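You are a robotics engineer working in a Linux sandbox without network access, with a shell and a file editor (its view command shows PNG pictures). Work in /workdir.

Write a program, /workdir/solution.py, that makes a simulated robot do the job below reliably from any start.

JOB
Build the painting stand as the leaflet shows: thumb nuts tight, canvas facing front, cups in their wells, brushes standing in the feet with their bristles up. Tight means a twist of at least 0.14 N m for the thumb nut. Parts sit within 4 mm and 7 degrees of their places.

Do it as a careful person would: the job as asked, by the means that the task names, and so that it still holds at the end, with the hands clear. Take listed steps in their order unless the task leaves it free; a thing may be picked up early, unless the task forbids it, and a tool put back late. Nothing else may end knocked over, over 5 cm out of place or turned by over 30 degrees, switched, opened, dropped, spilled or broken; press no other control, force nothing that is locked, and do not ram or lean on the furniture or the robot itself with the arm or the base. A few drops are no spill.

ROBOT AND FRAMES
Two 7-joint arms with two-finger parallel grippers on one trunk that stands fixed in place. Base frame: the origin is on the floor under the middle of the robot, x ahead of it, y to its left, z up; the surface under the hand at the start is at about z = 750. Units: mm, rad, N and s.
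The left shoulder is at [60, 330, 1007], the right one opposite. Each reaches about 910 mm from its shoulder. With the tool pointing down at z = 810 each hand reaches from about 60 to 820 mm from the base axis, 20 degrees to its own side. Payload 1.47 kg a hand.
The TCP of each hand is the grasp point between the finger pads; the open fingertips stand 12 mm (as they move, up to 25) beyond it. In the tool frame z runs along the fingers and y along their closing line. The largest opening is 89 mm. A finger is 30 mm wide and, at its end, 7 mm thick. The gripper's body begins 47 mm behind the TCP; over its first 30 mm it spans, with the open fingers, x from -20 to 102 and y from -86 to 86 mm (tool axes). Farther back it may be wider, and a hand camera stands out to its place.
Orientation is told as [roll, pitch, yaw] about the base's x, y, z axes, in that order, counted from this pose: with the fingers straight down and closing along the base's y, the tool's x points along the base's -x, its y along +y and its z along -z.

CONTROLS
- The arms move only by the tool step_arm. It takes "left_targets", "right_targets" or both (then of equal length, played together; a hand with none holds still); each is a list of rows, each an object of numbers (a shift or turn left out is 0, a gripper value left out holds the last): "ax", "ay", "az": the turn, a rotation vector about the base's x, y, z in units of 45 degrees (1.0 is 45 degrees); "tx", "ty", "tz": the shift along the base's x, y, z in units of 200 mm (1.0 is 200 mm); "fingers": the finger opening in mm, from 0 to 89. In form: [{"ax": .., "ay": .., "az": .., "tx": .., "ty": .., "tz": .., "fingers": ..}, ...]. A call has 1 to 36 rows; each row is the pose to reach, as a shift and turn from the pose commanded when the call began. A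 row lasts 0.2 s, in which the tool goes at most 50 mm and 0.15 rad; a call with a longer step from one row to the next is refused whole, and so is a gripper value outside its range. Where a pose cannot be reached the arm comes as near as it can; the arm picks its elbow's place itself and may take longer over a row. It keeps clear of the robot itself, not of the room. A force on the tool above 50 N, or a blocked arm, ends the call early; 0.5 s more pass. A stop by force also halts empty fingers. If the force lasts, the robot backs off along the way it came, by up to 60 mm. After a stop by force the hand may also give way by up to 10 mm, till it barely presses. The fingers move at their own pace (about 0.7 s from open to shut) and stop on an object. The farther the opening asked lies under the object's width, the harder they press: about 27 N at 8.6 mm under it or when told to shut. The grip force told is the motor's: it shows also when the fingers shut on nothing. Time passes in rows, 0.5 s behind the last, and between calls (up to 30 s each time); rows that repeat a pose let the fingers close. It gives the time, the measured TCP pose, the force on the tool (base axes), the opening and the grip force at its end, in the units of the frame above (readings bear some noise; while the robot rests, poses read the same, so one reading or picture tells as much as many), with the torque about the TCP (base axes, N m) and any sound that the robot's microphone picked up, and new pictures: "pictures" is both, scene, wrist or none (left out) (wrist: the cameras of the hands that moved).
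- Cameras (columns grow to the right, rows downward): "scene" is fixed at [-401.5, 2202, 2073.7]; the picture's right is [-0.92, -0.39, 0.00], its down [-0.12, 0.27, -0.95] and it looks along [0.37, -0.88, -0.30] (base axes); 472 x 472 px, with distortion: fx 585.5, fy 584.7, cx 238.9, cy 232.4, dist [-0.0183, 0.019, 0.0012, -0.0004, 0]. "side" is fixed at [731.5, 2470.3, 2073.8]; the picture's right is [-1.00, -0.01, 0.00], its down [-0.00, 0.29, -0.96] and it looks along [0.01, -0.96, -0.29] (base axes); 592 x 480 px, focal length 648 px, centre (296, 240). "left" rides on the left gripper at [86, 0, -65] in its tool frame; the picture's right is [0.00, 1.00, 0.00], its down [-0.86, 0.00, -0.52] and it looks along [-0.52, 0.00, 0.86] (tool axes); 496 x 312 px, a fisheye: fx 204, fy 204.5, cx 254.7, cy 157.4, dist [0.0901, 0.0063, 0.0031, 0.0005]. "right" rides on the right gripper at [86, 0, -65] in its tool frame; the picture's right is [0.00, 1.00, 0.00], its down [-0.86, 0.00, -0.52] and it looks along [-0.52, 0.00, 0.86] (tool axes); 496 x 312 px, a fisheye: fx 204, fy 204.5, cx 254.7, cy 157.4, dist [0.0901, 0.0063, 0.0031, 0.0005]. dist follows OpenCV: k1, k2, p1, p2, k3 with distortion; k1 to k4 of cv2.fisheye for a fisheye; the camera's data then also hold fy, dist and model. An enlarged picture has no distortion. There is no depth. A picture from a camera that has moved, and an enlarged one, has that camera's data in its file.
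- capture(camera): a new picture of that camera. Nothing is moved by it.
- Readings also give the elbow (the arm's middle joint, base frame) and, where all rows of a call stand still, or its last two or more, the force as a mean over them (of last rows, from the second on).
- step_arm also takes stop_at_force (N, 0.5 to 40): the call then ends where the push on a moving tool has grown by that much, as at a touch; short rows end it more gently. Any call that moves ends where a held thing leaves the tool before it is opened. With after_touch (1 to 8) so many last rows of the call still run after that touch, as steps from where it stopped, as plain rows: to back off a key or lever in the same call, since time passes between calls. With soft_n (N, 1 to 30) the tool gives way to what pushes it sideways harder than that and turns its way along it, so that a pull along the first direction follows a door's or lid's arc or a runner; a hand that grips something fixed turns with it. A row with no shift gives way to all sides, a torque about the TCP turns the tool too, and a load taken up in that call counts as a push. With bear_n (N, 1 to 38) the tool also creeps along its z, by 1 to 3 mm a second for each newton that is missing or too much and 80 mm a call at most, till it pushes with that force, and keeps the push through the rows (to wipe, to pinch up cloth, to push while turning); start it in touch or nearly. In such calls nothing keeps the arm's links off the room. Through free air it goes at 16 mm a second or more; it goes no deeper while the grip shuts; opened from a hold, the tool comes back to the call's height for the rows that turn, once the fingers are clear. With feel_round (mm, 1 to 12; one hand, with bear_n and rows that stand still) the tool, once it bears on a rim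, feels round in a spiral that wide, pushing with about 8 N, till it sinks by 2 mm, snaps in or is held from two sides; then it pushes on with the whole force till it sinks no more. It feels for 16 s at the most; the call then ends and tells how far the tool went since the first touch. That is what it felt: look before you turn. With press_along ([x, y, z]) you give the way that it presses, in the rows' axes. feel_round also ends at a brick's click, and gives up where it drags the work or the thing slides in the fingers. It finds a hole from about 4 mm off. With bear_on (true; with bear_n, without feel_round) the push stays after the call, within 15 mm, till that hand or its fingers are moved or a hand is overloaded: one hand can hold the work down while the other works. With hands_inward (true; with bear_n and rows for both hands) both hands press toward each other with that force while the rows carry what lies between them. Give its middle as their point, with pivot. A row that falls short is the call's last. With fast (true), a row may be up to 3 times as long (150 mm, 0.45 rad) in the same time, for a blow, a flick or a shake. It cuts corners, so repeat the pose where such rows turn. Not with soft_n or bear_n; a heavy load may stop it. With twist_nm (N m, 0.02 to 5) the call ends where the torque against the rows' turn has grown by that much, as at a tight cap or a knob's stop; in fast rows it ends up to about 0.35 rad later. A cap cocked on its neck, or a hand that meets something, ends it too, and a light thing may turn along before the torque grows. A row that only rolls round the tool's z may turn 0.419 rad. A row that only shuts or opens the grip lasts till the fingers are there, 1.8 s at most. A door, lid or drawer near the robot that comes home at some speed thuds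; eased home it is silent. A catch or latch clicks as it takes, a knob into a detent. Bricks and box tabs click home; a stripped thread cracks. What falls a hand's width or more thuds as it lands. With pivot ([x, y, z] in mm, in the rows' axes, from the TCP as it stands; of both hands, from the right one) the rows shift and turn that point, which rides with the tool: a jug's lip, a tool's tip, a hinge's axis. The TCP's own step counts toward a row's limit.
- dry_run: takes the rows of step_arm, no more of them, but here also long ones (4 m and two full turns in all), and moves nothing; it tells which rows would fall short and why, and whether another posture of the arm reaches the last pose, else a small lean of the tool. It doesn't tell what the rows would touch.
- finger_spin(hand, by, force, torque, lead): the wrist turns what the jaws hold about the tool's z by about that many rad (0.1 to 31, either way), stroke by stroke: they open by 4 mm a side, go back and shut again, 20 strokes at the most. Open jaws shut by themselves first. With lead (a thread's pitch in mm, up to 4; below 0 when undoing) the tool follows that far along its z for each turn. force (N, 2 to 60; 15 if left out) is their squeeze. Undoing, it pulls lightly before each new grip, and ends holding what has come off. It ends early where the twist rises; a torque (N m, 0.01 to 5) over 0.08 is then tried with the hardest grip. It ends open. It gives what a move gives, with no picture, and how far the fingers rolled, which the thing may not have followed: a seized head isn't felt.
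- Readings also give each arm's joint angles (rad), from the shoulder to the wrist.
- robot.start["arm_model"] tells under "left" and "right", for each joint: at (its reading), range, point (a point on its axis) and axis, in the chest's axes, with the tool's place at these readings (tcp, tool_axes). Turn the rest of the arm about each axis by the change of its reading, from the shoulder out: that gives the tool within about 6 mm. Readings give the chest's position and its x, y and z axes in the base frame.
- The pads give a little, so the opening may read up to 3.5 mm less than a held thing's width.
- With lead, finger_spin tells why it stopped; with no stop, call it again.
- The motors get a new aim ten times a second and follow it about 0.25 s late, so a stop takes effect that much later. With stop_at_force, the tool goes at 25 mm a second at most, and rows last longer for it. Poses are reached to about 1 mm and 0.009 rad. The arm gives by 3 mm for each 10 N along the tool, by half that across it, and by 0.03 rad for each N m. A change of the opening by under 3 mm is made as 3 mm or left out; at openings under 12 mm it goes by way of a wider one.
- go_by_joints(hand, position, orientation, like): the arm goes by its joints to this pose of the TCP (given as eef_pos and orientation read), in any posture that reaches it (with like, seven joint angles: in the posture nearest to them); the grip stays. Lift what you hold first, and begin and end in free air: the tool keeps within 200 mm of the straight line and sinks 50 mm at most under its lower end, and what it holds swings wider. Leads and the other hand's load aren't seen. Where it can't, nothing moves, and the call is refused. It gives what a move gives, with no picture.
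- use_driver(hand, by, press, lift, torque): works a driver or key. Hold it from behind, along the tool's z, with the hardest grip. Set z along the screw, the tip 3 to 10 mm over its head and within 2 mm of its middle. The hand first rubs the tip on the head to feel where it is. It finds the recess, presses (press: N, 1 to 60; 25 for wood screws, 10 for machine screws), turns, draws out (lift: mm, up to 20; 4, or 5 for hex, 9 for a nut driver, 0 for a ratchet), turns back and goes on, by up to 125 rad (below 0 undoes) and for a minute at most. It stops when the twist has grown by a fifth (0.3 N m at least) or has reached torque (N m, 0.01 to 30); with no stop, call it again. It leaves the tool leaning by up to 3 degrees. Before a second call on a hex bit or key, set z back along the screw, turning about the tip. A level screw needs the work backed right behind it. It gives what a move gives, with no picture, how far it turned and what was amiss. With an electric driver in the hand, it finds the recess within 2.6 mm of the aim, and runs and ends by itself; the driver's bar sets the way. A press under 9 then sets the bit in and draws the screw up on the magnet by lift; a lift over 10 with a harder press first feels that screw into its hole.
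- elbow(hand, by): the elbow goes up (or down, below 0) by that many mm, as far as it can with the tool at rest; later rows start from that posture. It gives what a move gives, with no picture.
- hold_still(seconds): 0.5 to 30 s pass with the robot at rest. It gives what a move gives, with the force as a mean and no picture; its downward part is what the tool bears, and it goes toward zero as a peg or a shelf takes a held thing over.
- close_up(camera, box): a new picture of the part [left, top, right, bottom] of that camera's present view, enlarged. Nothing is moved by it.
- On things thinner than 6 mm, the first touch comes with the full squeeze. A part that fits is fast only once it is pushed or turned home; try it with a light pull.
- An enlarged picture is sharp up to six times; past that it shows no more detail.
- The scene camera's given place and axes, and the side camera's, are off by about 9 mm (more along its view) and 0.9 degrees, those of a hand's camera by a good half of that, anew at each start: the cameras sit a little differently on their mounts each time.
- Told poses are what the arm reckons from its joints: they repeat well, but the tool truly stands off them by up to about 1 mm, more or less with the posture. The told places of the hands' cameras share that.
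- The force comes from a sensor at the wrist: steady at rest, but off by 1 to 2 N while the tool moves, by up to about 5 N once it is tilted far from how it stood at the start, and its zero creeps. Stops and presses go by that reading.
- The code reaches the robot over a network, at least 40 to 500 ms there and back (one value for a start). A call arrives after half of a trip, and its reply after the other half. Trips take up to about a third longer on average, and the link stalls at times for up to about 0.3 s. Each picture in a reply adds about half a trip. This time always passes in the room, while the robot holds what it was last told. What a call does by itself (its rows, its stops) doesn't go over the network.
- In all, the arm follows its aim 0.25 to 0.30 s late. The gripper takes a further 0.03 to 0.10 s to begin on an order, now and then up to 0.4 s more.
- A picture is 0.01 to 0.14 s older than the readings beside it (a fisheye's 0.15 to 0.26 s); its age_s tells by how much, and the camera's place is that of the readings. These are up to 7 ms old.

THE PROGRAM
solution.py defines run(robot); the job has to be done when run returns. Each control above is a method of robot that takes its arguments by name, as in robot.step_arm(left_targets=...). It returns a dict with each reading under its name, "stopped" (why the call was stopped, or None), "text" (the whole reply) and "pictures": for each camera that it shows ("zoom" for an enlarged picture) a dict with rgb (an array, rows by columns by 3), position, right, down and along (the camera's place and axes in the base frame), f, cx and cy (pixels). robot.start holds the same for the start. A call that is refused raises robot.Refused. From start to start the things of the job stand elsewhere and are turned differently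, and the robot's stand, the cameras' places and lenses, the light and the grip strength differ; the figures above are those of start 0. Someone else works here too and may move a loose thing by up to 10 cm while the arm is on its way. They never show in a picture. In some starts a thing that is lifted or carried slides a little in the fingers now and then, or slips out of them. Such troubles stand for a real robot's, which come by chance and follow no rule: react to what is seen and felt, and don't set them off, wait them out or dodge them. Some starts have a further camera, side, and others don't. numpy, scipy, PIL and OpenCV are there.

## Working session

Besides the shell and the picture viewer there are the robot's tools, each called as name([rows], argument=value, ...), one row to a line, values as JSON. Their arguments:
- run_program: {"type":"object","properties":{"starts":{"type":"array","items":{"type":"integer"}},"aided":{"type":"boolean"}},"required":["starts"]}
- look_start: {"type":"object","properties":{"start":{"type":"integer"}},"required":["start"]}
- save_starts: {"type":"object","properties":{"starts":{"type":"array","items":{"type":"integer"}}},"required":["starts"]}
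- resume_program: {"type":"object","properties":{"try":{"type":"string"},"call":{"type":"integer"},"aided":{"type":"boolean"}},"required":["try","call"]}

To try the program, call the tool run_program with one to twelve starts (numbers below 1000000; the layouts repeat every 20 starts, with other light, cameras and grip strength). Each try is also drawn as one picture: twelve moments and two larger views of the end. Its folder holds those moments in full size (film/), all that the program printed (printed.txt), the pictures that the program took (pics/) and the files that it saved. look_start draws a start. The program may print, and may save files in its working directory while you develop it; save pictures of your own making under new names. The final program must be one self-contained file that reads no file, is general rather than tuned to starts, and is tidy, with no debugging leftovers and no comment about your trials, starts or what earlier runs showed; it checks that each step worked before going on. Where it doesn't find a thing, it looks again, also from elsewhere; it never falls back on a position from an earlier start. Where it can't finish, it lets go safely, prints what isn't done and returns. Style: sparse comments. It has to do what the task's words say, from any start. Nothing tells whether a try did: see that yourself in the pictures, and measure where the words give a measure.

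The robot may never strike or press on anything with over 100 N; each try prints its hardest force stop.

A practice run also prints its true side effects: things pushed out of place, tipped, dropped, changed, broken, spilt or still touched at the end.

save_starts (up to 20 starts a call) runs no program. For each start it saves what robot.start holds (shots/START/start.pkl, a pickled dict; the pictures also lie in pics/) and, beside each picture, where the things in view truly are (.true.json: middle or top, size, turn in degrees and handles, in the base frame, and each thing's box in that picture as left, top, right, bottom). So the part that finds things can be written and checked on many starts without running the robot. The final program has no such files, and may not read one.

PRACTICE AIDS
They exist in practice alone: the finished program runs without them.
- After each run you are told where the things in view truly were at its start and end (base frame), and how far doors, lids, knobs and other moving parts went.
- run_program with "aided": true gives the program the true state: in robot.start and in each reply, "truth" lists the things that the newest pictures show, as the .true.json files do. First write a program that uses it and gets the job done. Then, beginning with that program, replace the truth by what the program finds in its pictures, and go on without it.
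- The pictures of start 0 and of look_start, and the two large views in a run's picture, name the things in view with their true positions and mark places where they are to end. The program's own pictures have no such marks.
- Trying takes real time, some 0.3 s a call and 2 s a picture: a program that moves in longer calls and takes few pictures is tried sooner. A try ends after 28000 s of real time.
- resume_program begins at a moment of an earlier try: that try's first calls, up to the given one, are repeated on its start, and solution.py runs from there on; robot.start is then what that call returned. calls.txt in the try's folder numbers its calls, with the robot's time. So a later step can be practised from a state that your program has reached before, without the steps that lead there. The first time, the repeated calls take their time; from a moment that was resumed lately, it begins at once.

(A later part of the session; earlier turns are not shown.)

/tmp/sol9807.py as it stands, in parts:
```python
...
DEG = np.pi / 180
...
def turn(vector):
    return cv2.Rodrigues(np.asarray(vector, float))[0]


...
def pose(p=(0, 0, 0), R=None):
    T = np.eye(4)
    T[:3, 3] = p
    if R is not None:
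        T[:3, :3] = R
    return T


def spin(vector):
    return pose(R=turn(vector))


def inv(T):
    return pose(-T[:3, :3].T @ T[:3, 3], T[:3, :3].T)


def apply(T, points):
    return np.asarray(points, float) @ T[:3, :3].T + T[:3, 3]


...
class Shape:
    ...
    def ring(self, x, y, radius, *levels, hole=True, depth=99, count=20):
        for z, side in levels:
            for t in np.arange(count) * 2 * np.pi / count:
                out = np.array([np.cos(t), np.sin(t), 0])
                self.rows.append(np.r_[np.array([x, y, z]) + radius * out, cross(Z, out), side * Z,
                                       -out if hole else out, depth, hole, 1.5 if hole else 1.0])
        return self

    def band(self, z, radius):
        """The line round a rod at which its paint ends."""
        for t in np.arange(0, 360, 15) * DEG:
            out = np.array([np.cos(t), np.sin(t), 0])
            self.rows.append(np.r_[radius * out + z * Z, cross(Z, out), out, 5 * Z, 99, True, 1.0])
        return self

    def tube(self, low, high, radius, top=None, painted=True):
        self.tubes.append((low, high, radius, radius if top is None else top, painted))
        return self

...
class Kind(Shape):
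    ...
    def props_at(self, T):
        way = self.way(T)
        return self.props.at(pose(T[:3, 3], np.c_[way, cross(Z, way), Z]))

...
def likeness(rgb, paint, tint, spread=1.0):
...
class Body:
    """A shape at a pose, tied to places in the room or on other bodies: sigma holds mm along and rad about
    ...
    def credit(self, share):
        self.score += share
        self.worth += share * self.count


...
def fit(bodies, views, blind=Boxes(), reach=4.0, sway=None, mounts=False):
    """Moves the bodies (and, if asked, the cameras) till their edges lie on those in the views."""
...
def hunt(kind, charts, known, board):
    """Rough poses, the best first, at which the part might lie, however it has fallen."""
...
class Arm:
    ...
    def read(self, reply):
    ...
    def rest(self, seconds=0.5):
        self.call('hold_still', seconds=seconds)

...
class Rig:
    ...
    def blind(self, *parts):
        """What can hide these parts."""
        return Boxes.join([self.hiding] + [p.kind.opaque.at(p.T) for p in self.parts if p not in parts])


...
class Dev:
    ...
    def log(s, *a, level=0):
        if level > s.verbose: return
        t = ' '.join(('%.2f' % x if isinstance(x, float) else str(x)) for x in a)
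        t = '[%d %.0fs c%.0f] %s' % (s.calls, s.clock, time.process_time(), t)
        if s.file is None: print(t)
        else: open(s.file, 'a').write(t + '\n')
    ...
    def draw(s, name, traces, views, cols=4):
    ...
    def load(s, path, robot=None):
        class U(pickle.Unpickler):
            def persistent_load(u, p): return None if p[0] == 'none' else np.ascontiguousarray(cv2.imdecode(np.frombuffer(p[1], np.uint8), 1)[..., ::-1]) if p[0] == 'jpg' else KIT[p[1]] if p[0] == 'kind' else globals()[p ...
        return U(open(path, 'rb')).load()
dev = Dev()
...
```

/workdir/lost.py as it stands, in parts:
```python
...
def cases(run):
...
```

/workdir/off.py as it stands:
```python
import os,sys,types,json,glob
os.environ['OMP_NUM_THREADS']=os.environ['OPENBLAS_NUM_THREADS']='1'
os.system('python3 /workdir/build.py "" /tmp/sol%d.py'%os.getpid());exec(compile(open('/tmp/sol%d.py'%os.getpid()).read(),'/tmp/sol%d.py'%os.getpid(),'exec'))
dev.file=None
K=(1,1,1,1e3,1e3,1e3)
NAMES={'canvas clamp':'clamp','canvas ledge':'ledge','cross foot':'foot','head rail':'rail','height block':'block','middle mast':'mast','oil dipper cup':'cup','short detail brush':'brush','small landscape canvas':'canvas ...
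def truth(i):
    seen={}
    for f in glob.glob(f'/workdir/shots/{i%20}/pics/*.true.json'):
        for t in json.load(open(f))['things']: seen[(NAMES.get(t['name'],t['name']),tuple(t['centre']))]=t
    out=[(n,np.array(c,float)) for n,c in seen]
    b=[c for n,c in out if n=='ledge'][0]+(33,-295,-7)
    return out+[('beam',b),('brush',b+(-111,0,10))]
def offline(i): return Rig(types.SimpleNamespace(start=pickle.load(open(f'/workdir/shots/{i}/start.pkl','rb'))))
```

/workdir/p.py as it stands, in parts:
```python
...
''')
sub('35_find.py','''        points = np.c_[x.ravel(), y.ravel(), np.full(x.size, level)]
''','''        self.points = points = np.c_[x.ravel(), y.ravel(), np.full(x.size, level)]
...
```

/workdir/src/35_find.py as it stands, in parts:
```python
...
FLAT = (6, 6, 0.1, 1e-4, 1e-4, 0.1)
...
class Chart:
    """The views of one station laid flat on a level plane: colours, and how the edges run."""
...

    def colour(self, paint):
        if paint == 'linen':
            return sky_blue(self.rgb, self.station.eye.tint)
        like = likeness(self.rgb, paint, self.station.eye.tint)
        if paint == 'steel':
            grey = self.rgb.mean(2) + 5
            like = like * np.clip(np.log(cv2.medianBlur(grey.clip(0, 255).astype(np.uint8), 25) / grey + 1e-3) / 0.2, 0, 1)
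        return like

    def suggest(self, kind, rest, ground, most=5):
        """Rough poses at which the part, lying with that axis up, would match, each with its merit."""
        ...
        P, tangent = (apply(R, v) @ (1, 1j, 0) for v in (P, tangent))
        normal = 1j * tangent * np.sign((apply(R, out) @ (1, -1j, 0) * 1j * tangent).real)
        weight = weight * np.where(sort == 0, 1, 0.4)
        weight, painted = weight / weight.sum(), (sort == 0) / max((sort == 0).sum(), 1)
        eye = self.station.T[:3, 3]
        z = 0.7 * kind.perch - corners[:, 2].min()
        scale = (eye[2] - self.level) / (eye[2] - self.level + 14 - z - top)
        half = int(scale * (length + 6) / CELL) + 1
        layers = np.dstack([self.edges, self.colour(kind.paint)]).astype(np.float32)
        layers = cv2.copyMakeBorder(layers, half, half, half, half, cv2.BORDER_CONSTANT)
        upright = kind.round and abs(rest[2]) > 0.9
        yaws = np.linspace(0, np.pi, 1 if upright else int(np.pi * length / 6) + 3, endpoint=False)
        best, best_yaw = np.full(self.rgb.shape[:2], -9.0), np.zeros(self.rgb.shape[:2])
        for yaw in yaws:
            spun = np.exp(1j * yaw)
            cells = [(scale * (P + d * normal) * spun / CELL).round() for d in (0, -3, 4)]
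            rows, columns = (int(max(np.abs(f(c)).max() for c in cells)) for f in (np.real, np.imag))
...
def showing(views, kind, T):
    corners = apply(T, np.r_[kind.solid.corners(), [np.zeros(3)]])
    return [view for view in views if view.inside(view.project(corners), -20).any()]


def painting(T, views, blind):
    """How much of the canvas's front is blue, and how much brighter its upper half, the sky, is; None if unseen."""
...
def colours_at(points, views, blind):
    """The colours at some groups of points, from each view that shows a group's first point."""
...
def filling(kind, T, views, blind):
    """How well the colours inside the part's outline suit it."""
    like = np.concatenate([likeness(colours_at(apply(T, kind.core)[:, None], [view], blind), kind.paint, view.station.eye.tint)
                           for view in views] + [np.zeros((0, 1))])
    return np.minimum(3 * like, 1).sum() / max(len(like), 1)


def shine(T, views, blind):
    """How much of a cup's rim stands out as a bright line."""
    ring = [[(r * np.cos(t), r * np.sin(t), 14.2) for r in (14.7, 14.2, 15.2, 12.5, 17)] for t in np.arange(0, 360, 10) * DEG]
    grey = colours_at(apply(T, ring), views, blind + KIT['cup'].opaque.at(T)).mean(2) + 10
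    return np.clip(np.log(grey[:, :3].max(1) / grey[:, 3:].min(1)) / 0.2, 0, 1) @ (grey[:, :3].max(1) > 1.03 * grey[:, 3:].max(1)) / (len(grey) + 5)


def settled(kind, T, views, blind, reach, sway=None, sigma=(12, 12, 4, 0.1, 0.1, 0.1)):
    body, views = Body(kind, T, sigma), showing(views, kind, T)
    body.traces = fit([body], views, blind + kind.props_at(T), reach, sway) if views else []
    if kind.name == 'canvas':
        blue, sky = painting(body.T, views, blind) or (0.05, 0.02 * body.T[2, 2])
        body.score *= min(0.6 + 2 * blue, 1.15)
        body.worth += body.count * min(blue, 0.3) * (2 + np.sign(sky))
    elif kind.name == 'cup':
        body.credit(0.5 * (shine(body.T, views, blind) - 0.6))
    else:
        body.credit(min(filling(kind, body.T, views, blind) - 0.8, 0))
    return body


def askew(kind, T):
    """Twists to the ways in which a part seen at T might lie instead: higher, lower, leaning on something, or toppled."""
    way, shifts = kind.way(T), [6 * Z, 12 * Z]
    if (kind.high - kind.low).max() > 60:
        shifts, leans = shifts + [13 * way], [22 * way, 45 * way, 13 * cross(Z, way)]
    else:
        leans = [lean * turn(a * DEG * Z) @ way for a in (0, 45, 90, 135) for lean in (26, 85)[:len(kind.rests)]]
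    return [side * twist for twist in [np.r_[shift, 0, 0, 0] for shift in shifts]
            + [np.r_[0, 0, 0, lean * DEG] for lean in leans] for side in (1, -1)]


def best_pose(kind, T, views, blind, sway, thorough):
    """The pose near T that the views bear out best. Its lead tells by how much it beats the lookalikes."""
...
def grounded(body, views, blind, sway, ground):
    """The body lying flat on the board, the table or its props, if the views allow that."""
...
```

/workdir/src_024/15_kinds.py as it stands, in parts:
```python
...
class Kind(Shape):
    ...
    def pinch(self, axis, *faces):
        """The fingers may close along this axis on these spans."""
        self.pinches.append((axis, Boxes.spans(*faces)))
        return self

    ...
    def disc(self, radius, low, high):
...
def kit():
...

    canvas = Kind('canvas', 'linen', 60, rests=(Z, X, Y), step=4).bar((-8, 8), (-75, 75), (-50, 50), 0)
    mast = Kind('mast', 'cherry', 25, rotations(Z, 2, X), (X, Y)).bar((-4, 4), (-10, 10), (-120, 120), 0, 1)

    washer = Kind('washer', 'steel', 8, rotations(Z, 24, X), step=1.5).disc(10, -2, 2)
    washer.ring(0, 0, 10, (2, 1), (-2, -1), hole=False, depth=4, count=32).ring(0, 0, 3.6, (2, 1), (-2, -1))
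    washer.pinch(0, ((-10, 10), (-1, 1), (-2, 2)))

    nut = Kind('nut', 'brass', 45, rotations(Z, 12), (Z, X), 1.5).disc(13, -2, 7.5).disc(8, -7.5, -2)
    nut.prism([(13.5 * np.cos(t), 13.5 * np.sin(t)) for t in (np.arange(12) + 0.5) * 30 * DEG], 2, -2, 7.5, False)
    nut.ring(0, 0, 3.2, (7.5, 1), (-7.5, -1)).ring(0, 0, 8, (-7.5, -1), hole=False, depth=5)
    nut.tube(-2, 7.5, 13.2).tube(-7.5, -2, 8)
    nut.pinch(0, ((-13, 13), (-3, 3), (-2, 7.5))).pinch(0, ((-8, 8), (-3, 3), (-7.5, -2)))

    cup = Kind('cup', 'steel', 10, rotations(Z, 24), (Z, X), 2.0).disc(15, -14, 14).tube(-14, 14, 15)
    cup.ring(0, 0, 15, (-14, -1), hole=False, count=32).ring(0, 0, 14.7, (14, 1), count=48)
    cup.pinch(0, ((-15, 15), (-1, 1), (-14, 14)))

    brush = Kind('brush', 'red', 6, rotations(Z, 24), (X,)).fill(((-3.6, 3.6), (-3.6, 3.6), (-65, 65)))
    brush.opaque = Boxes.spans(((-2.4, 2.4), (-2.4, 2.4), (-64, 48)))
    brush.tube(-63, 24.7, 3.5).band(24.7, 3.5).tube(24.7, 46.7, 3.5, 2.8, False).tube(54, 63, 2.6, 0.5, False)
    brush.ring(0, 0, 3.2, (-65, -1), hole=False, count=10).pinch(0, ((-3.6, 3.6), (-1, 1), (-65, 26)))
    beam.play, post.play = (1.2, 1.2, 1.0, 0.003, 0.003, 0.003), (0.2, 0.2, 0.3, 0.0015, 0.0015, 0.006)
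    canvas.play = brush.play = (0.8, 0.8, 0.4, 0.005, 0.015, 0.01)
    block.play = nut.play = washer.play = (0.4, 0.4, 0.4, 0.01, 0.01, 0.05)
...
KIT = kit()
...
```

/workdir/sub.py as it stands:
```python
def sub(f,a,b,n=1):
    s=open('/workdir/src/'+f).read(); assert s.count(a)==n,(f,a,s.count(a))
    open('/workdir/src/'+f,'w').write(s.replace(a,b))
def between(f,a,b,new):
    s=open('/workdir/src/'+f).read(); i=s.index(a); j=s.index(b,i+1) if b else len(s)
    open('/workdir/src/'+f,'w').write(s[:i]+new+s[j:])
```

View /workdir/v/a.png

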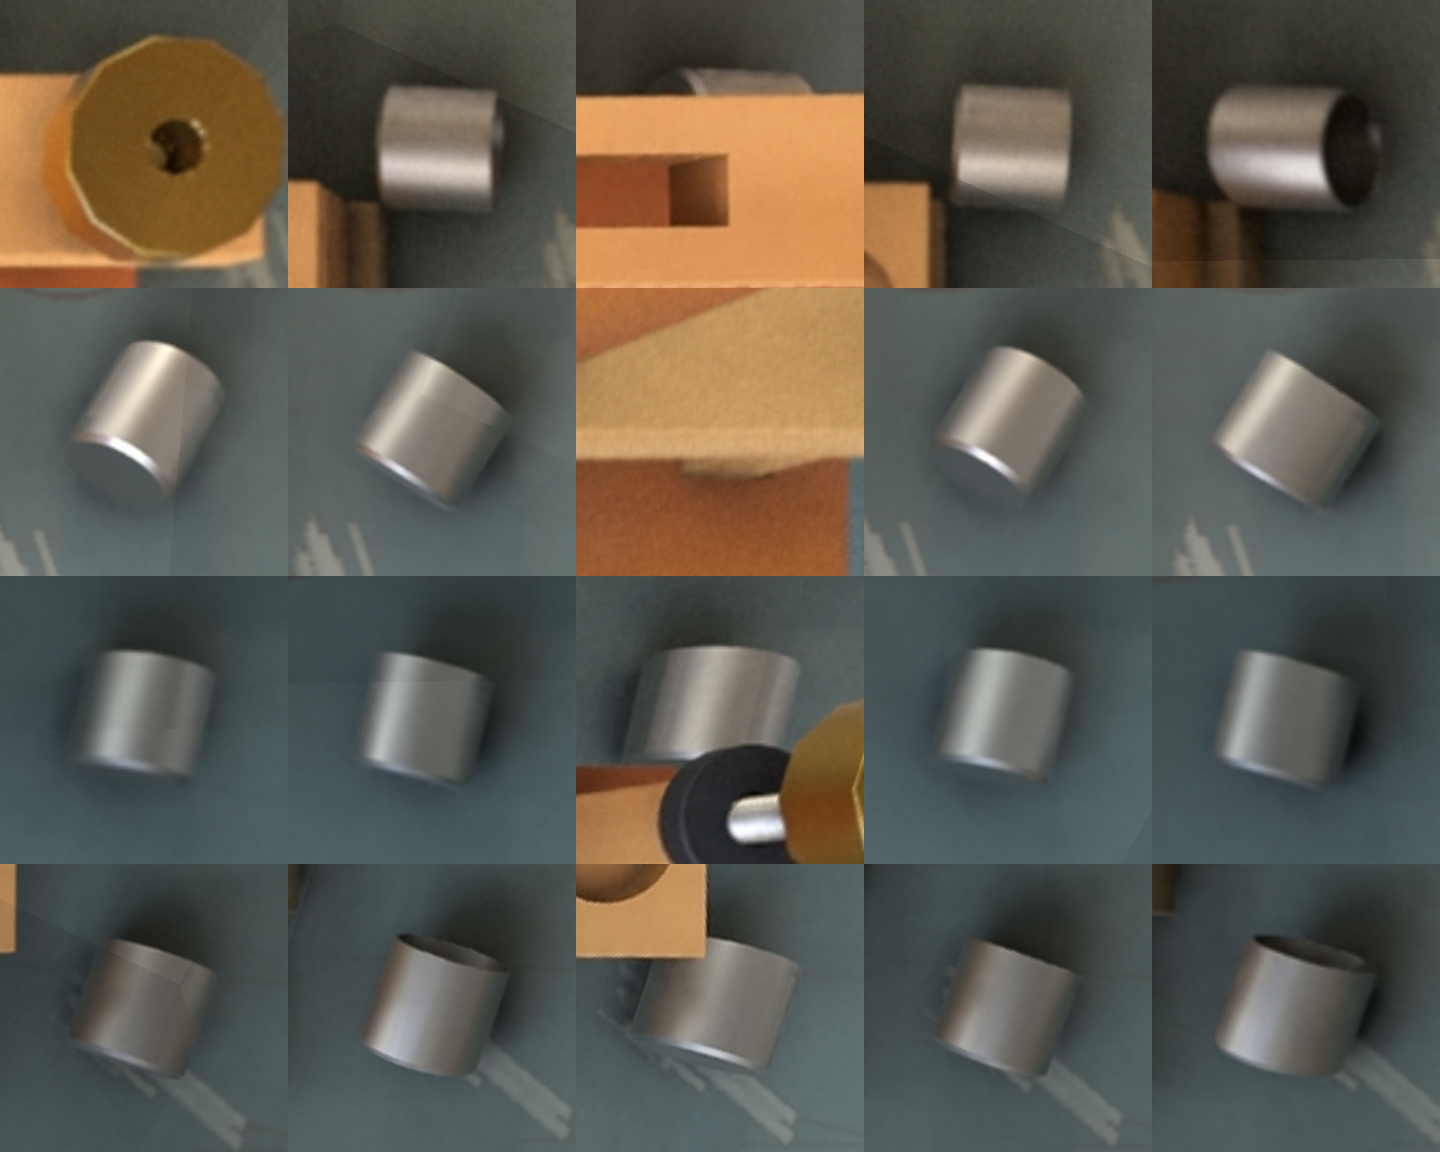

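```bash
cd /workdir && cat > e.py <<'E'
from sub import *
sub('15_kinds.py',""".disc(13, -2, 7.5).disc(8, -7.5, -2)""",""".disc(13, -2, 7.5).disc(7.2, -7.5, -2)""")
sub('15_kinds.py',""".ring(0, 0, 8, (-7.5, -1), hole=False, depth=5)""",""".ring(0, 0, 7.2, (-7.5, -1), hole=False, depth=5)""")
sub('15_kinds.py',""".tube(-7.5, -2, 8)""",""".tube(-7.5, -2, 7.2)""")
sub('15_kinds.py',""".pinch(0, ((-8, 8), (-3, 3), (-7.5, -2)))""",""".pinch(0, ((-7.2, 7.2), (-3, 3), (-7.5, -2)))""")
sub('15_kinds.py',""".ring(0, 0, 14.7, (14, 1), count=48)
""",""".ring(0, 0, 14.7, (14, 1), count=48).band(14, 15)
""")
sub('35_find.py',"""    elif kind.name == 'cup':
        body.credit(0.5 * (shine(body.T, views, blind) - 0.6))
""","""    elif kind.name == 'cup':
        if body.T[2, 2] > 0.7:
            body.credit(0.5 * (shine(body.T, views, blind) - 0.6))
        elif body.T[2, 2] < -0.7:
            body.credit(0.5 * (0.2 - shine(body.T @ spin(np.pi * X), views, blind)))
""")
E
PYTHONPATH=. python3 e.py; cat > t_p.py <<'E'
exec(open('/workdir/lost.py').read().split("if __name__")[0])
where={'024_1_3808':(562,-175),'024_2_1388':(618,-188),'024_4_2232':(520,-313),'024_13_2429':(478,-148)}
kind=KIT['cup'];alltr=[];allv=[]
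for name,_,near,fs,fo in cases(24):
    if name in where:
        rig,sights=dev.load(fs[0]); spot=np.r_[where[name],777]; views=sum(sights,[]); blind=rig.blind()
        charts=[Chart(s,rig.middle[2]+10,s[0].station.T[:2,3]-(250,230),s[0].station.T[:2,3]+(330,230)) for s in sights if s]
        P=hunt(kind,charts,blind+rig.props,rig.middle[2])
        print(name)
        for T in P:
            for th in (False,True):
                b=best_pose(kind,T,views,blind,(0.4,0.0007),th); g=grounded(b,views,blind,(.6,.0015),rig.ground)
                print('  ',T[:3,3].round(),T[2,:3].round(1),'->',b.T[:3,3].round(),b.T[:3,2].round(1),'%.2f/%.0f lead %.0f'%(b.score,b.count,b.lead),'flat %.2f'%g.score if g.flat else '',end='')
            print()
        bs=[settled(kind,pose(spot,turn(a*DEG*Z)@turn(np.pi/2*X)),views,blind,6,(.4,.0007),FLAT) for a in range(0,360,20)]
        bs.sort(key=lambda b:-b.worth); print('  best',*['%s %s %.2f/%.0f'%(b.T[:3,3].round(),b.T[:3,2].round(1),b.score,b.count) for b in bs[:4]])
        alltr+=bs[0].traces; allv+=[t.view for t in bs[0].traces][:3]
os.chdir('/tmp');dev.calls=0;dev.draw('cup',alltr,allv,4)
E
python3 t_p.py
```

```text
024_1_3808
   [ 566. -181.  794.] [-0.7 -0.5 -0.5] -> [ 564. -182.  797.] [-0.  -0.9 -0.5] 0.24/161 lead inf    [ 566. -181.  794.] [-0.7 -0.5 -0.5] -> [ 565. -179.  793.] [-0.5  0.3 -0.8] 0.40/125 lead 16 flat 0.51
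   [ 705. -170.  780.] [ 0.2  0.9 -0.3] -> [ 707. -169.  777.] [ 0.2 -0.9 -0.3] 0.63/160 lead 6    [ 705. -170.  780.] [ 0.2  0.9 -0.3] -> [ 706. -167.  779.] [ 0.1 -1.  -0.1] 0.67/148 lead 8 
   [381.  -5. 765.] [-0.8 -0.5  0.2] -> [381.  -6. 764.] [0. 1. 0.] 0.66/136 lead 10 flat 0.64   [381.  -5. 765.] [-0.8 -0.5  0.2] -> [382.  -7. 768.] [-0.3 -0.3 -0.9] 0.68/126 lead 62 
   [387.  -2. 786.] [0.3 0.9 0.3] -> [388.  -4. 790.] [-0.1  1.  -0.2] 0.55/144 lead 21 flat 0.61   [387.  -2. 786.] [0.3 0.9 0.3] -> [387.  -1. 784.] [-0.2 -0.4 -0.9] 0.62/144 lead 7 
   [ 701. -168.  789.] [0.3 0.7 0.7] -> [ 704. -167.  783.] [ 0.3 -0.8 -0.5] 0.57/156 lead 8    [ 701. -168.  789.] [0.3 0.7 0.7] -> [ 705. -167.  781.] [ 0.1 -1.  -0.2] 0.65/152 lead 17 
   [ 712. -170.  765.] [-0.7 -0.7  0.3] -> [ 717. -171.  764.] [ 0.2  0.9 -0.5] 0.63/90 lead 30    [ 712. -170.  765.] [-0.7 -0.7  0.3] -> [ 709. -167.  774.] [ 0.1 -1.  -0.1] 0.65/144 lead 22 
  best [ 562. -177.  777.] [-0. -1.  0.] 0.81/102 [ 562. -177.  777.] [-0.1 -1.   0. ] 0.80/102 [ 562. -177.  777.] [0.1 1.  0. ] 0.66/118 [ 562. -177.  777.] [0. 1. 0.] 0.66/118
024_2_1388
   [ 620. -193.  772.] [-0.4  0.5  0.8] -> [ 621. -190.  771.] [ 0.5 -0.4  0.8] 0.05/522 lead inf flat 0.33   [ 620. -193.  772.] [-0.4  0.5  0.8] -> [ 619. -188.  775.] [-0.8  0.5 -0. ] 0.67/336 lead 22 
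   [567. -80. 850.] [-0.   0.3 -1. ] -> [568. -79. 848.] [ 0.1 -0.3 -1. ] 0.18/128 lead inf    [567. -80. 850.] [-0.   0.3 -1. ] -> [568. -80. 843.] [ 0.1 -0.2 -1. ] 0.20/105 lead inf 
   [461.  70. 762.] [ 0.9 -0.5  0.1] -> [462.  70. 763.] [0.  1.  0.1] 0.52/108 lead 20    [461.  70. 762.] [ 0.9 -0.5  0.1] -> [461.  71. 758.] [-0.1 -0.7 -0.7] 0.41/60 lead 11 
   [ 630. -198.  758.] [-0.9 -0.4 -0. ] -> [ 628. -194.  761.] [0.6 0.8 0. ] 0.33/169 lead inf    [ 630. -198.  758.] [-0.9 -0.4 -0. ] -> [ 630. -198.  756.] [0.5 0.8 0.2] 0.57/134 lead 4 
   [568.   9. 838.] [-0.4 -0.9  0.2] -> [568.   9. 838.] [-0.  -1.   0.2] 0.00/0 lead inf    [568.   9. 838.] [-0.4 -0.9  0.2] -> [567.   6. 831.] [-0.  -1.   0.2] 0.31/2 lead inf 
   [464. -25. 774.] [ 0.3 -0.4  0.9] -> [463. -24. 770.] [0.2 0.5 0.9] 0.05/270 lead inf    [464. -25. 774.] [ 0.3 -0.4  0.9] -> [463. -23. 770.] [-0.   1.  -0.2] 0.44/134 lead 4 flat 0.38
  best [ 619. -188.  777.] [-0.8  0.6 -0. ] 0.56/336 [ 620. -190.  777.] [ 0.6  0.8 -0. ] 0.54/244 [ 619. -188.  777.] [ 0.8 -0.6  0. ] 0.54/255 [ 620. -190.  777.] [ 0.5  0.8 -0. ] 0.54/238
024_4_2232
   [ 519. -317.  774.] [-0.2 -0.9 -0.4] -> [ 522. -313.  766.] [0.2 1.  0.1] 0.64/319 lead 7    [ 519. -317.  774.] [-0.2 -0.9 -0.4] -> [ 519. -317.  779.] [-0.1 -0.7 -0.7] 0.57/248 lead 13 
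   [ 468. -178.  847.] [-0.9 -0.3 -0.3] -> [ 468. -179.  849.] [ 0.   1.  -0.3] 0.08/128 lead inf    [ 468. -178.  847.] [-0.9 -0.3 -0.3] -> [ 467. -178.  847.] [ 0.  -0.3 -0.9] 0.24/115 lead inf 
   [359. -81. 758.] [-1.  -0.1 -0.2] -> [360. -79. 759.] [-0.   1.  -0.1] 0.68/69 lead 21    [359. -81. 758.] [-1.  -0.1 -0.2] -> [359. -79. 758.] [-0.   1.  -0.2] 0.71/65 lead 32 
   [362. -33. 771.] [0.1 0.4 0.9] -> [364. -35. 774.] [0.3 0.5 0.9] 0.02/394 lead inf    [362. -33. 771.] [0.1 0.4 0.9] -> [363. -31. 771.] [-0.3  0.1 -1. ] 0.39/98 lead 6 
   [468. 109. 840.] [-0.4 -0.9 -0.1] -> [469. 109. 840.] [-0.  -1.  -0.1] 0.04/34 lead inf    [468. 109. 840.] [-0.4 -0.9 -0.1] -> [466. 107. 840.] [ 0. -0. -1.] 0.14/20 lead inf 
   [518.  -8. 756.] [-0.5 -0.8 -0.1] -> [520.  -5. 753.] [ 0. -1.  0.] 0.21/218 lead inf    [518.  -8. 756.] [-0.5 -0.8 -0.1] -> [518.  -8. 744.] [ 0.  -1.  -0.1] 0.00/0 lead inf 
  best [ 519. -313.  777.] [-1.   0.2 -0. ] 0.58/231 [ 519. -313.  777.] [-1.   0.2 -0. ] 0.57/230 [ 519. -313.  777.] [-1.   0.2 -0. ] 0.56/231 [ 520. -312.  777.] [-0.2 -1.  -0. ] 0.55/244
024_13_2429
   [ 599. -229.  784.] [ 0.5  0.8 -0.4] -> [ 600. -229.  782.] [ 0.3 -0.9 -0.3] 0.38/188 lead 22 flat 0.39   [ 599. -229.  784.] [ 0.5  0.8 -0.4] -> [ 600. -229.  783.] [ 0.   0.4 -0.9] 0.45/184 lead 41 
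   [ 584. -188.  810.] [ 0.6 -0.7 -0.5] -> [ 584. -188.  807.] [ 0.3 -0.8 -0.4] 0.42/192 lead 46    [ 584. -188.  810.] [ 0.6 -0.7 -0.5] -> [ 584. -187.  808.] [ 0.3 -0.6 -0.7] 0.49/192 lead 59 
   [ 480. -151.  777.] [-0.5 -0.8 -0.4] -> [ 478. -149.  772.] [ 1.  -0.3  0. ] 0.67/266 lead 22 flat 0.64   [ 480. -151.  777.] [-0.5 -0.8 -0.4] -> [ 478. -149.  772.] [-0.9  0.3 -0. ] 0.64/221 lead 1 flat 0.62
   [628. -96. 786.] [1.  0.2 0.1] -> [633. -96. 785.] [-0.3  1.   0. ] 0.47/271 lead 4 flat 0.48   [628. -96. 786.] [1.  0.2 0.1] -> [632. -95. 785.] [-0.9 -0.3 -0.2] 0.50/183 lead 14 
   [ 573. -161.  826.] [-0.   0.9  0.5] -> [ 572. -159.  831.] [-0.3  0.8  0.5] 0.33/390 lead inf    [ 573. -161.  826.] [-0.   0.9  0.5] -> [ 574. -161.  826.] [-0.1  0.5 -0.9] 0.39/198 lead 9 
   [ 566. -122.  785.] [ 0.8  0.1 -0.6] -> [ 565. -122.  790.] [ 0.3 -0.6 -0.7] 0.56/166 lead 15    [ 566. -122.  785.] [ 0.8  0.1 -0.6] -> [ 565. -122.  787.] [ 0.3 -0.5 -0.9] 0.58/171 lead 22 
  best [ 478. -147.  777.] [ 0.9 -0.3 -0. ] 0.69/300 [ 478. -147.  777.] [-0.9  0.3  0. ] 0.62/230 [ 478. -147.  777.] [-0.9  0.3  0. ] 0.62/230 [ 478. -149.  777.] [ 1.  -0.3 -0. ] 0.60/293
```

```bash
cd /workdir && cat > e.py <<'E'
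from sub import *
sub('35_find.py',"""    def colour(self, paint):
        if paint == 'linen':""","""    def colour(self, paint, rest=Z):
        \"\"\"How like the paint each cell looks. Steel looks darker than the ground if it stands, brighter if it lies.\"\"\"
        if paint == 'linen':""")
sub('35_find.py',"""            like = like * np.clip(np.log(cv2.medianBlur(grey.clip(0, 255).astype(np.uint8), 25) / grey + 1e-3) / 0.2, 0, 1)
""","""            darker = np.log(cv2.medianBlur(grey.clip(0, 255).astype(np.uint8), 25) / grey + 1e-3)
            like = like * np.clip(darker / (0.2 if rest[2] else -0.2), 0, 1)
""")
sub('35_find.py',"self.colour(kind.paint)]","self.colour(kind.paint, rest)]")
between('35_find.py',"def settled(","def askew(",'''def gleam(T, views, blind):
    """How much of a lying cup's wall shows bright, even stripes that stop at its ends."""
    marks = [np.zeros(3)]
    for view in views:
        eye = apply(inv(T), view.station.T[:3, 3])
        stripes = [[(15 * np.cos(t), 15 * np.sin(t), z) for z in (0, -10, -5, 5, 10, -17.5, 17.5)]
                   for t in np.arctan2(eye[1], eye[0]) + np.linspace(-0.6, 0.6, 9)]
        rgb = colours_at(apply(T, stripes), [view], blind)
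        wall, ends = np.split(np.log(rgb.mean(2) + 10), [5], 1)
        marks.append(np.clip((wall.min(1) - ends.max(1)) / 0.15, 0, 1) * np.clip(2 - np.ptp(wall, axis=1) / 0.1, 0, 1)
                     * likeness(rgb[:, 0], 'steel', view.station.eye.tint, 1.5))
    return np.concatenate(marks).mean()


def settled(kind, T, views, blind, reach, sway=None, sigma=(12, 12, 4, 0.1, 0.1, 0.1)):
    body, views = Body(kind, T, sigma), showing(views, kind, T)
    body.traces = fit([body], views, blind + kind.props_at(T), reach, sway) if views else []
    if kind.name == 'canvas':
        blue, sky = painting(body.T, views, blind) or (0.12, 0.02 * body.T[2, 2])
        body.score *= min(0.6 + 2 * blue, 1.15)
        body.worth += body.count * min(blue, 0.3) * (2 + np.sign(sky))
    elif kind.name != 'cup':
        body.credit(min(filling(kind, body.T, views, blind) - 0.8, 0))
    elif body.T[2, 2] > 0.7:
        body.credit(0.5 * (shine(body.T, views, blind) - 0.6))
    elif body.T[2, 2] < -0.7:
        body.credit(0.5 * (0.2 - shine(body.T @ spin(np.pi * X), views, blind)) - 0.1)
    else:
        body.credit(0.6 * (gleam(body.T, views, blind) - 0.4))
    return body


''')
E
PYTHONPATH=. python3 e.py; cat > t_p.py <<'E'
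exec(open('/workdir/lost.py').read().split("if __name__")[0])
where={'024_1_3808':(562,-175),'024_2_1388':(618,-188),'024_4_2232':(520,-313),'024_13_2429':(478,-148)}
kind=KIT['cup'];alltr=[];allv=[]
for name,_,near,fs,fo in cases(24):
    if name in where:
        rig,sights=dev.load(fs[0]); spot=np.r_[where[name],777]; views=sum(sights,[]); blind=rig.blind()
        charts=[Chart(s,rig.middle[2]+10,s[0].station.T[:2,3]-(250,230),s[0].station.T[:2,3]+(330,230)) for s in sights if s]
        H=sorted([h for c in charts for h in c.suggest(kind,X,rig.ground)],key=lambda h:-h[0])[:6]
        print(name)
        for m,T in H:
            for th in (False,True):
                b=best_pose(kind,T,views,blind,(0.4,0.0007),th); g=grounded(b,views,blind,(.6,.0015),rig.ground)
                print('  ','%.2f'%m,T[:3,3].round(),'->',b.T[:3,3].round(),b.T[:3,2].round(1),'%.2f/%.0f lead %.0f g%.2f'%(b.score,b.count,b.lead,gleam(b.T,views,blind)),'flat %.2f'%g.score if g.flat else '',end='')
            print()
        bs=[settled(kind,pose(spot,turn(a*DEG*Z)@turn(np.pi/2*X)),views,blind,6,(.4,.0007),FLAT) for a in range(0,360,20)]
        bs.sort(key=lambda b:-b.worth); print('  best',*['%s %s %.2f/%.0f'%(b.T[:3,3].round(),b.T[:3,2].round(1),b.score,b.count) for b in bs[:4]])
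E
python3 t_p.py
```

```text
024_1_3808
   0.95 [ 561. -176.  776.] -> [ 563. -176.  775.] [-0.1 -1.   0. ] 1.02/195 lead 53 g0.75 flat 1.03   0.95 [ 561. -176.  776.] -> [ 560. -175.  776.] [-0.6  0.2 -0.8] 0.50/88 lead 41 g0.00 
   0.70 [ 703. -170.  764.] -> [ 712. -168.  770.] [ 0.2 -1.  -0. ] 0.14/106 lead inf g0.00 flat 0.19   0.70 [ 703. -170.  764.] -> [ 707. -167.  777.] [ 0.1 -1.  -0.1] 0.44/148 lead 34 g0.00 
   0.68 [ 705. -205.  764.] -> [ 716. -202.  761.] [ 0.1 -1.  -0.1] 0.26/86 lead inf g0.06 flat 0.33   0.68 [ 705. -205.  764.] -> [ 716. -202.  761.] [ 0.1 -1.  -0.1] 0.30/78 lead inf g0.07 flat 0.32
   0.67 [507. -72. 776.] -> [508. -72. 776.] [-0.1 -1.  -0. ] -0.19/1 lead inf g0.00 flat -0.24   0.67 [507. -72. 776.] -> [512. -72. 776.] [-0.5 -0.5 -0.7] 0.15/1 lead inf g0.00 
   0.65 [ 705. -203.  764.] -> [ 718. -204.  761.] [ 0.2 -1.   0. ] 0.16/87 lead inf g0.13 flat 0.33   0.65 [ 705. -203.  764.] -> [ 718. -203.  763.] [ 0.1 -1.  -0.1] 0.33/93 lead inf g0.07 flat 0.33
   0.63 [ 704. -165.  764.] -> [ 715. -168.  761.] [-0.  -1.   0.1] 0.19/162 lead inf g0.00 flat 0.33   0.63 [ 704. -165.  764.] -> [ 707. -167.  777.] [ 0.1 -1.  -0.1] 0.40/148 lead 28 g0.00 
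  best [ 562. -177.  777.] [-0. -1.  0.] 1.01/102 [ 562. -177.  777.] [-0.1 -1.   0. ] 1.01/102 [ 562. -177.  777.] [0.1 1.  0. ] 0.87/118 [ 562. -177.  777.] [0. 1. 0.] 0.86/118
024_2_1388
   0.85 [ 617. -191.  777.] -> [ 617. -188.  780.] [-0.8  0.5  0.1] 0.76/422 lead 74 g0.74 flat 0.79   0.85 [ 617. -191.  777.] -> [ 619. -188.  775.] [-0.8  0.5 -0. ] 0.89/335 lead 36 g0.75 
   0.78 [ 619. -188.  777.] -> [ 619. -188.  775.] [ 0.8 -0.5 -0.1] 0.61/254 lead 20 g0.69 flat 0.77   0.78 [ 619. -188.  777.] -> [ 619. -188.  775.] [-0.8  0.5 -0. ] 0.90/336 lead 39 g0.75 
   0.71 [766. -68. 765.] -> [771. -69. 763.] [ 0.1 -1.   0.1] -0.16/139 lead inf g0.00 flat 0.16   0.71 [766. -68. 765.] -> [778. -62. 766.] [ 0.1 -1.   0. ] 0.17/122 lead inf g0.00 flat 0.26
   0.64 [766. -95. 765.] -> [769. -96. 762.] [-0.  -1.  -0.2] -0.15/149 lead inf g0.00 flat -0.15   0.64 [766. -95. 765.] -> [773. -97. 770.] [ 0.2 -0.  -1. ] 0.20/115 lead inf g0.00 flat 0.21
   0.59 [432.  34. 765.] -> [427.  34. 764.] [-0.  -1.   0.1] 0.13/334 lead inf g0.00 flat 0.13   0.59 [432.  34. 765.] -> [426.  48. 746.] [0.  0.9 0.4] 0.46/48 lead 7 g0.01 
   0.56 [510. 115. 777.] -> [510. 116. 774.] [-1.   0.  -0.1] -0.08/119 lead inf g0.00 flat -0.08   0.56 [510. 115. 777.] -> [511. 119. 765.] [-1.  -0.1 -0.1] -0.04/36 lead inf g0.00 
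  best [ 619. -188.  777.] [-0.8  0.6 -0. ] 0.79/336 [ 618. -188.  777.] [-0.9  0.5 -0. ] 0.75/340 [ 618. -188.  777.] [-0.8  0.5 -0. ] 0.74/338 [ 619. -188.  777.] [ 0.8 -0.6  0. ] 0.76/255
024_4_2232
   0.88 [ 521. -309.  777.] -> [ 520. -314.  770.] [-1.   0.2 -0.1] 0.87/230 lead 15 g0.82 flat 0.88   0.88 [ 521. -309.  777.] -> [ 521. -314.  770.] [-1.   0.2 -0.1] 0.87/230 lead 17 g0.83 flat 0.87
   0.77 [ 519. -312.  777.] -> [ 520. -315.  771.] [-0.2 -1.   0.1] 0.33/314 lead inf g0.00 flat 0.32   0.77 [ 519. -312.  777.] -> [ 520. -314.  770.] [-1.   0.2 -0.1] 0.89/230 lead 18 g0.81 flat 0.89
   0.65 [ 651. -218.  765.] -> [ 661. -219.  766.] [-0.  -1.   0.1] 0.15/174 lead inf g0.00 flat 0.14   0.65 [ 651. -218.  765.] -> [ 661. -220.  767.] [ 0.1 -0.9 -0.3] 0.24/92 lead inf g0.00 
   0.62 [340. -61. 777.] -> [337. -67. 784.] [ 0.1 -1.   0.2] 0.23/288 lead inf g0.00    0.62 [340. -61. 777.] -> [339. -58. 776.] [ 0.   0.2 -1. ] 0.25/157 lead inf g0.00 
   0.62 [ 651. -209.  765.] -> [ 663. -208.  764.] [-0.1 -1.  -0.1] 0.12/124 lead inf g0.01 flat 0.13   0.62 [ 651. -209.  765.] -> [ 658. -211.  770.] [ 0.2 -0.1 -1. ] 0.36/115 lead 5 g0.04 
   0.61 [ 651. -243.  765.] -> [ 659. -246.  772.] [-0.2 -1.   0.1] 0.06/170 lead inf g0.00 flat 0.05   0.61 [ 651. -243.  765.] -> [ 662. -245.  764.] [-0.1 -0.9 -0.4] 0.12/90 lead inf g0.03 flat 0.17
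  best [ 519. -313.  777.] [-1.   0.2 -0. ] 0.85/231 [ 519. -313.  777.] [-1.   0.2 -0. ] 0.84/231 [ 519. -313.  777.] [-1.   0.2 -0. ] 0.82/230 [ 519. -313.  777.] [ 1.  -0.2  0. ] 0.78/232
024_13_2429
   0.73 [701.  -5. 765.] -> [700.  -2. 761.] [-0.4 -0.9 -0.1] -0.06/371 lead inf g0.00 flat -0.05   0.73 [701.  -5. 765.] -> [704.   2. 743.] [-0.1 -1.  -0.1] -0.02/90 lead inf g0.01 
   0.73 [ 478. -150.  777.] -> [ 478. -147.  776.] [-0.3 -0.9 -0.2] 0.31/239 lead inf g0.00 flat 0.34   0.73 [ 478. -150.  777.] -> [ 478. -149.  772.] [ 1.  -0.3  0. ] 0.77/264 lead 21 g0.46 flat 0.72
   0.72 [ 478. -147.  777.] -> [ 478. -147.  774.] [-0.3 -0.9 -0.1] 0.34/237 lead inf g0.00 flat 0.33   0.72 [ 478. -147.  777.] -> [ 478. -148.  775.] [ 0.9 -0.3 -0. ] 0.79/295 lead 33 g0.48 flat 0.77
   0.70 [701. -39. 765.] -> [704. -40. 761.] [-0. -1. -0.] -0.17/213 lead inf g0.00 flat -0.14   0.70 [701. -39. 765.] -> [711. -40. 763.] [ 0.2 -0.1 -1. ] 0.18/124 lead inf g0.00 flat 0.24
   0.62 [388.  89. 765.] -> [385.  88. 766.] [ 0.3 -0.9  0. ] -0.14/131 lead inf g0.00 flat -0.16   0.62 [388.  89. 765.] -> [382.  90. 766.] [-0.3 -0.1 -1. ] 0.49/64 lead 19 g0.00 
   0.62 [388.  39. 765.] -> [388.  36. 771.] [-0.1 -1.   0.2] -0.01/192 lead inf g0.04 flat 0.34   0.62 [388.  39. 765.] -> [383.  43. 770.] [ 1. -0.  0.] 0.52/130 lead 5 g0.61 
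  best [ 478. -147.  777.] [ 0.9 -0.3 -0. ] 0.77/300 [ 478. -148.  777.] [ 0.9 -0.3 -0. ] 0.76/300 [ 478. -147.  777.] [-0.9  0.3  0. ] 0.67/230 [ 478. -147.  777.] [-0.9  0.3  0. ] 0.67/230
```

```bash
cd /workdir && grep -n "best_pose\|grounded\|settled(\|\.hiding\|recognise\|search(" src/*.py fake.py t_drop.py h1.py | cut -c1-170; cat fake.py | head -70
```

```text
src/35_find.py:161:def settled(kind, T, views, blind, reach, sway=None, sigma=(12, 12, 4, 0.1, 0.1, 0.1)):
src/35_find.py:190:def best_pose(kind, T, views, blind, sway, thorough):
src/35_find.py:192:    best = settled(kind, T, views, blind, 9, sway)
src/35_find.py:195:            best = max(best, settled(kind, nudged(T, twist), views, blind, 8, sway), key=lambda b: b.worth)
src/35_find.py:198:        rivals += [settled(kind, best.T @ F, views, blind, 5, sway) for F in lookalikes(kind)[1:]]
src/35_find.py:213:def grounded(body, views, blind, sway, ground):
src/35_find.py:218:    flats = [settled(kind, laid_flat(kind, body.T, level + perch), views, blind, 4, sway, FLAT)
src/35_find.py:232:def recognise(kinds, sights, rig, without=()):
src/35_find.py:252:        blind = Boxes.join([rig.hiding] + [k.opaque.at(at) for k, at in taken()])
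src/35_find.py:253:        body = best_pose(kind, T, views, blind, (0.4, 0.0007), thorough)
src/35_find.py:255:            body = grounded(body, views, blind, (0.6, 0.0015), rig.ground)
src/60_look.py:12:        self.fixed = self.hiding = self.level = self.middle = self.sheet = None
src/60_look.py:26:        self.hiding = Boxes.spans(*[span for s in (-1, 1) for span in (((s * 25, s * 30), (-45, 45), (-5, 11)),
src/60_look.py:31:            self.hiding += Boxes.spans(((3, 5), (-208, 208), (8, 298))).at(self.sheet @ SHEET_LEAN)
src/60_look.py:40:        return Boxes.join([self.hiding] + [p.kind.opaque.at(p.T) for p in self.parts if p not in parts])
src/60_look.py:107:                beam, *ledges = [settled(KIT[name], T @ F, [view], Boxes(), 9, None, (12, 12, 2, 0.01, 0.01, 0.1)) for name, F in
src/60_look.py:209:def search(rig, kinds, spots):
src/60_look.py:220:        for body in recognise(kinds, sights, rig):
src/60_look.py:264:    body = best_pose(part.kind, part.T, views, blind, (0.8, 0.003), True)
src/60_look.py:265:    body = grounded(body, views, blind, (0.8, 0.003), rig.ground)
src/70_act.py:231:    body = settled(part.kind, laid_flat(part.kind, part.T, rig.middle[2]), views, rig.blind(part), 5, None, FLAT)
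src/80_job.py:215:    search(rig, [part.kind], [[near + 110 * Y, near - 110 * Y], *whole_table(rig)])
src/80_job.py:223:        if not parts and search(rig, [kind], whole_table(rig)):
src/80_job.py:350:        search(rig, STOCK, whole_table(rig))
fake.py:10:        for b in recognise(STOCK,sights,rig):
h1.py:5:    calibrate(first); calibrate(first.other); find_leaflet(rig); search(rig, STOCK, whole_table(rig)); rig.furnish()
"""Kinematic dry run of the whole job, without vision."""
exec(open('/workdir/off.py').read())
import time
def load_rig(i):
    f='/workdir/rigs/rig%d.pkl'%i
    if not os.path.exists(f):
        os.makedirs('/workdir/rigs',exist_ok=True)
        rig,sights=dev.load(sorted(glob.glob(f'/workdir/runs/0[1-9][0-9]_start{i}/k00[6-9]*_survey.pkl'))[0])
        rig.beam.T=rig.beam.home=pose(rig.beam.place,turn(turn_of(rig.beam.T)[2]*Z));rig.furnish();rig.props=Boxes();rig.parts=[rig.beam];rig.beam.hosts=[]
        for b in recognise(STOCK,sights,rig):
            p=Part(b.shape,b.T);p.found_at(b);p.sure=True;rig.parts.append(p)
            if b.flat and apply(b.T, p.kind.solid.corners())[:, 2].min() > rig.middle[2] + p.kind.perch - 3: rig.props+=p.kind.props_at(p.T)
        os.chdir('/tmp');dev.file='x';dev.keep('r%d'%i,rig);dev.file=None;os.system('mv k0000_r%d.pkl %s'%(i,f));os.chdir('/workdir')
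    rig=dev.load(f)
    if rig.sheet is None:
        sights=dev.load(sorted(glob.glob(f'/workdir/runs/0[1-9][0-9]_start{i}/k0[01]*_survey.pkl'))[0])[1];rig.furnish()
        rig.sheet=place_of_sheet(sights[0][3:]+sights[2][3:],rig.level@pose((175,50,-BOARD)))[0]
        lg=dev.file;os.chdir('/tmp');dev.file='x';dev.keep('r%d'%i,rig);dev.file=lg;os.system('mv k0000_r%d.pkl %s'%(i,f));os.chdir('/workdir')
    for a in rig.arms: a.station=None
    rig.furnish()
    return rig
notes=[]
def stub():
    def sync(a):
        if a.load: a.load.T=a.T@a.hold
    def rows(a,poses,fingers=None,**o):
        for T in poses:
            q,ok=a.chain.solve(T[None],a.q[None],12);a.q=q[0]
            if not ok[0]: notes.append('UNREACH');break
        a.T=poses[-1].copy() if len(poses) else a.T;a.aim=a.T.copy();sync(a)
        if fingers is not None: a.width=([p.width for p in G['plans'] if p.arm is a and p.shut==fingers]+[fingers])[0]
    def swing(a,q): a.q=q;a.T=a.chain.forward(q)[0][0];a.aim=a.T.copy();sync(a)
    def call(a,control,**k):
        for arm in a.rig.arms:
          T0=arm.T.copy()
          for r in k[arm.name+'_targets']:
            tw=np.r_[[r[x]*200 for x in('tx','ty','tz')],[r[x]*45*DEG for x in('ax','ay','az')]]
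            c=pose(a.rig.arms[1].T[:3,3]+k['pivot']) if 'pivot' in k and arm is a.rig.arms[0] else c if 'pivot' in k else T0
            rows(arm,[nudged(c,tw)@inv(c)@T0])
        return {'stopped':None}
    Arm.call=call
    Arm.rows,Arm.swing,Arm.rest,Arm.close_ups=rows,swing,lambda a,s=0:0,lambda a,*g:[]
    def fit_(bodies,*a,**k):
        for b in bodies: b.score,b.count,b.worth=1.,100.,45.
        return []
    G=globals();G['plans']=[]
    t0=G['take']
    def take_(p): G['plans']=[p]+G['plans'][:1];return t0(p)
    def tighten_(plan,seat): park(plan.arm.other);plan.arm.move(seat.frame()@inv(plan.arm.hold));return True
    def sits(seat,part,views): part.T=seat.frame();return True
    def set_down_(plan):
        travel(plan.arm,plan.put);plan.arm.move(plan.goal@inv(plan.arm.hold));let_go(plan);plan.part.flat=plan.part.sure=True
    def inspect_(rig,part):
        close_looks(rig,part);part.sure=True
        if not part.flat and apply(part.T,part.kind.solid.corners())[:,2].min()<rig.middle[2]+3 and np.abs(part.T[2,:3]).max()>0.99: part.T=laid_flat(part.kind,part.T,rig.ground(part.place))
        return True
    w0=G['watch']
    def watch_(*a):
        r=w0(*a)
        if not r: notes.append('unwatched')
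        return r
    G['ATTEMPTS']=6
    def recover_(seat,plan,trouble,r=recover):
        if 'can not be gripped' in str(trouble): raise trouble
        r(seat,plan,trouble)
    G.update(recover=recover_,fit=fit_,take=take_,tighten=tighten_,sits_in=sits,measure=lambda *a:True,set_down=set_down_,inspect=inspect_,watch=watch_,OVER=0,print=lambda *a,**k:None)
    def log(*a,level=0):
        if a[0]=='plan': notes.append(a[2][0].upper()+('-'+a[3][:3] if a[3]!='direct' else '')+'%.0f'%a[5]+(' tip%s z%s x%s'%(a[7],a[13].round(1),a[15].round(1)) if os.environ.get('V') else ''))
        if a[0] in('drag','roll'): notes.append(a[0]+(str(a[4].round()[:2])+a[6] if a[0]=='drag' else str(a[3].round())))
        if a[0] in('TROUBLE','STOPPED'): notes.append('<%s>'%a[-1])
```

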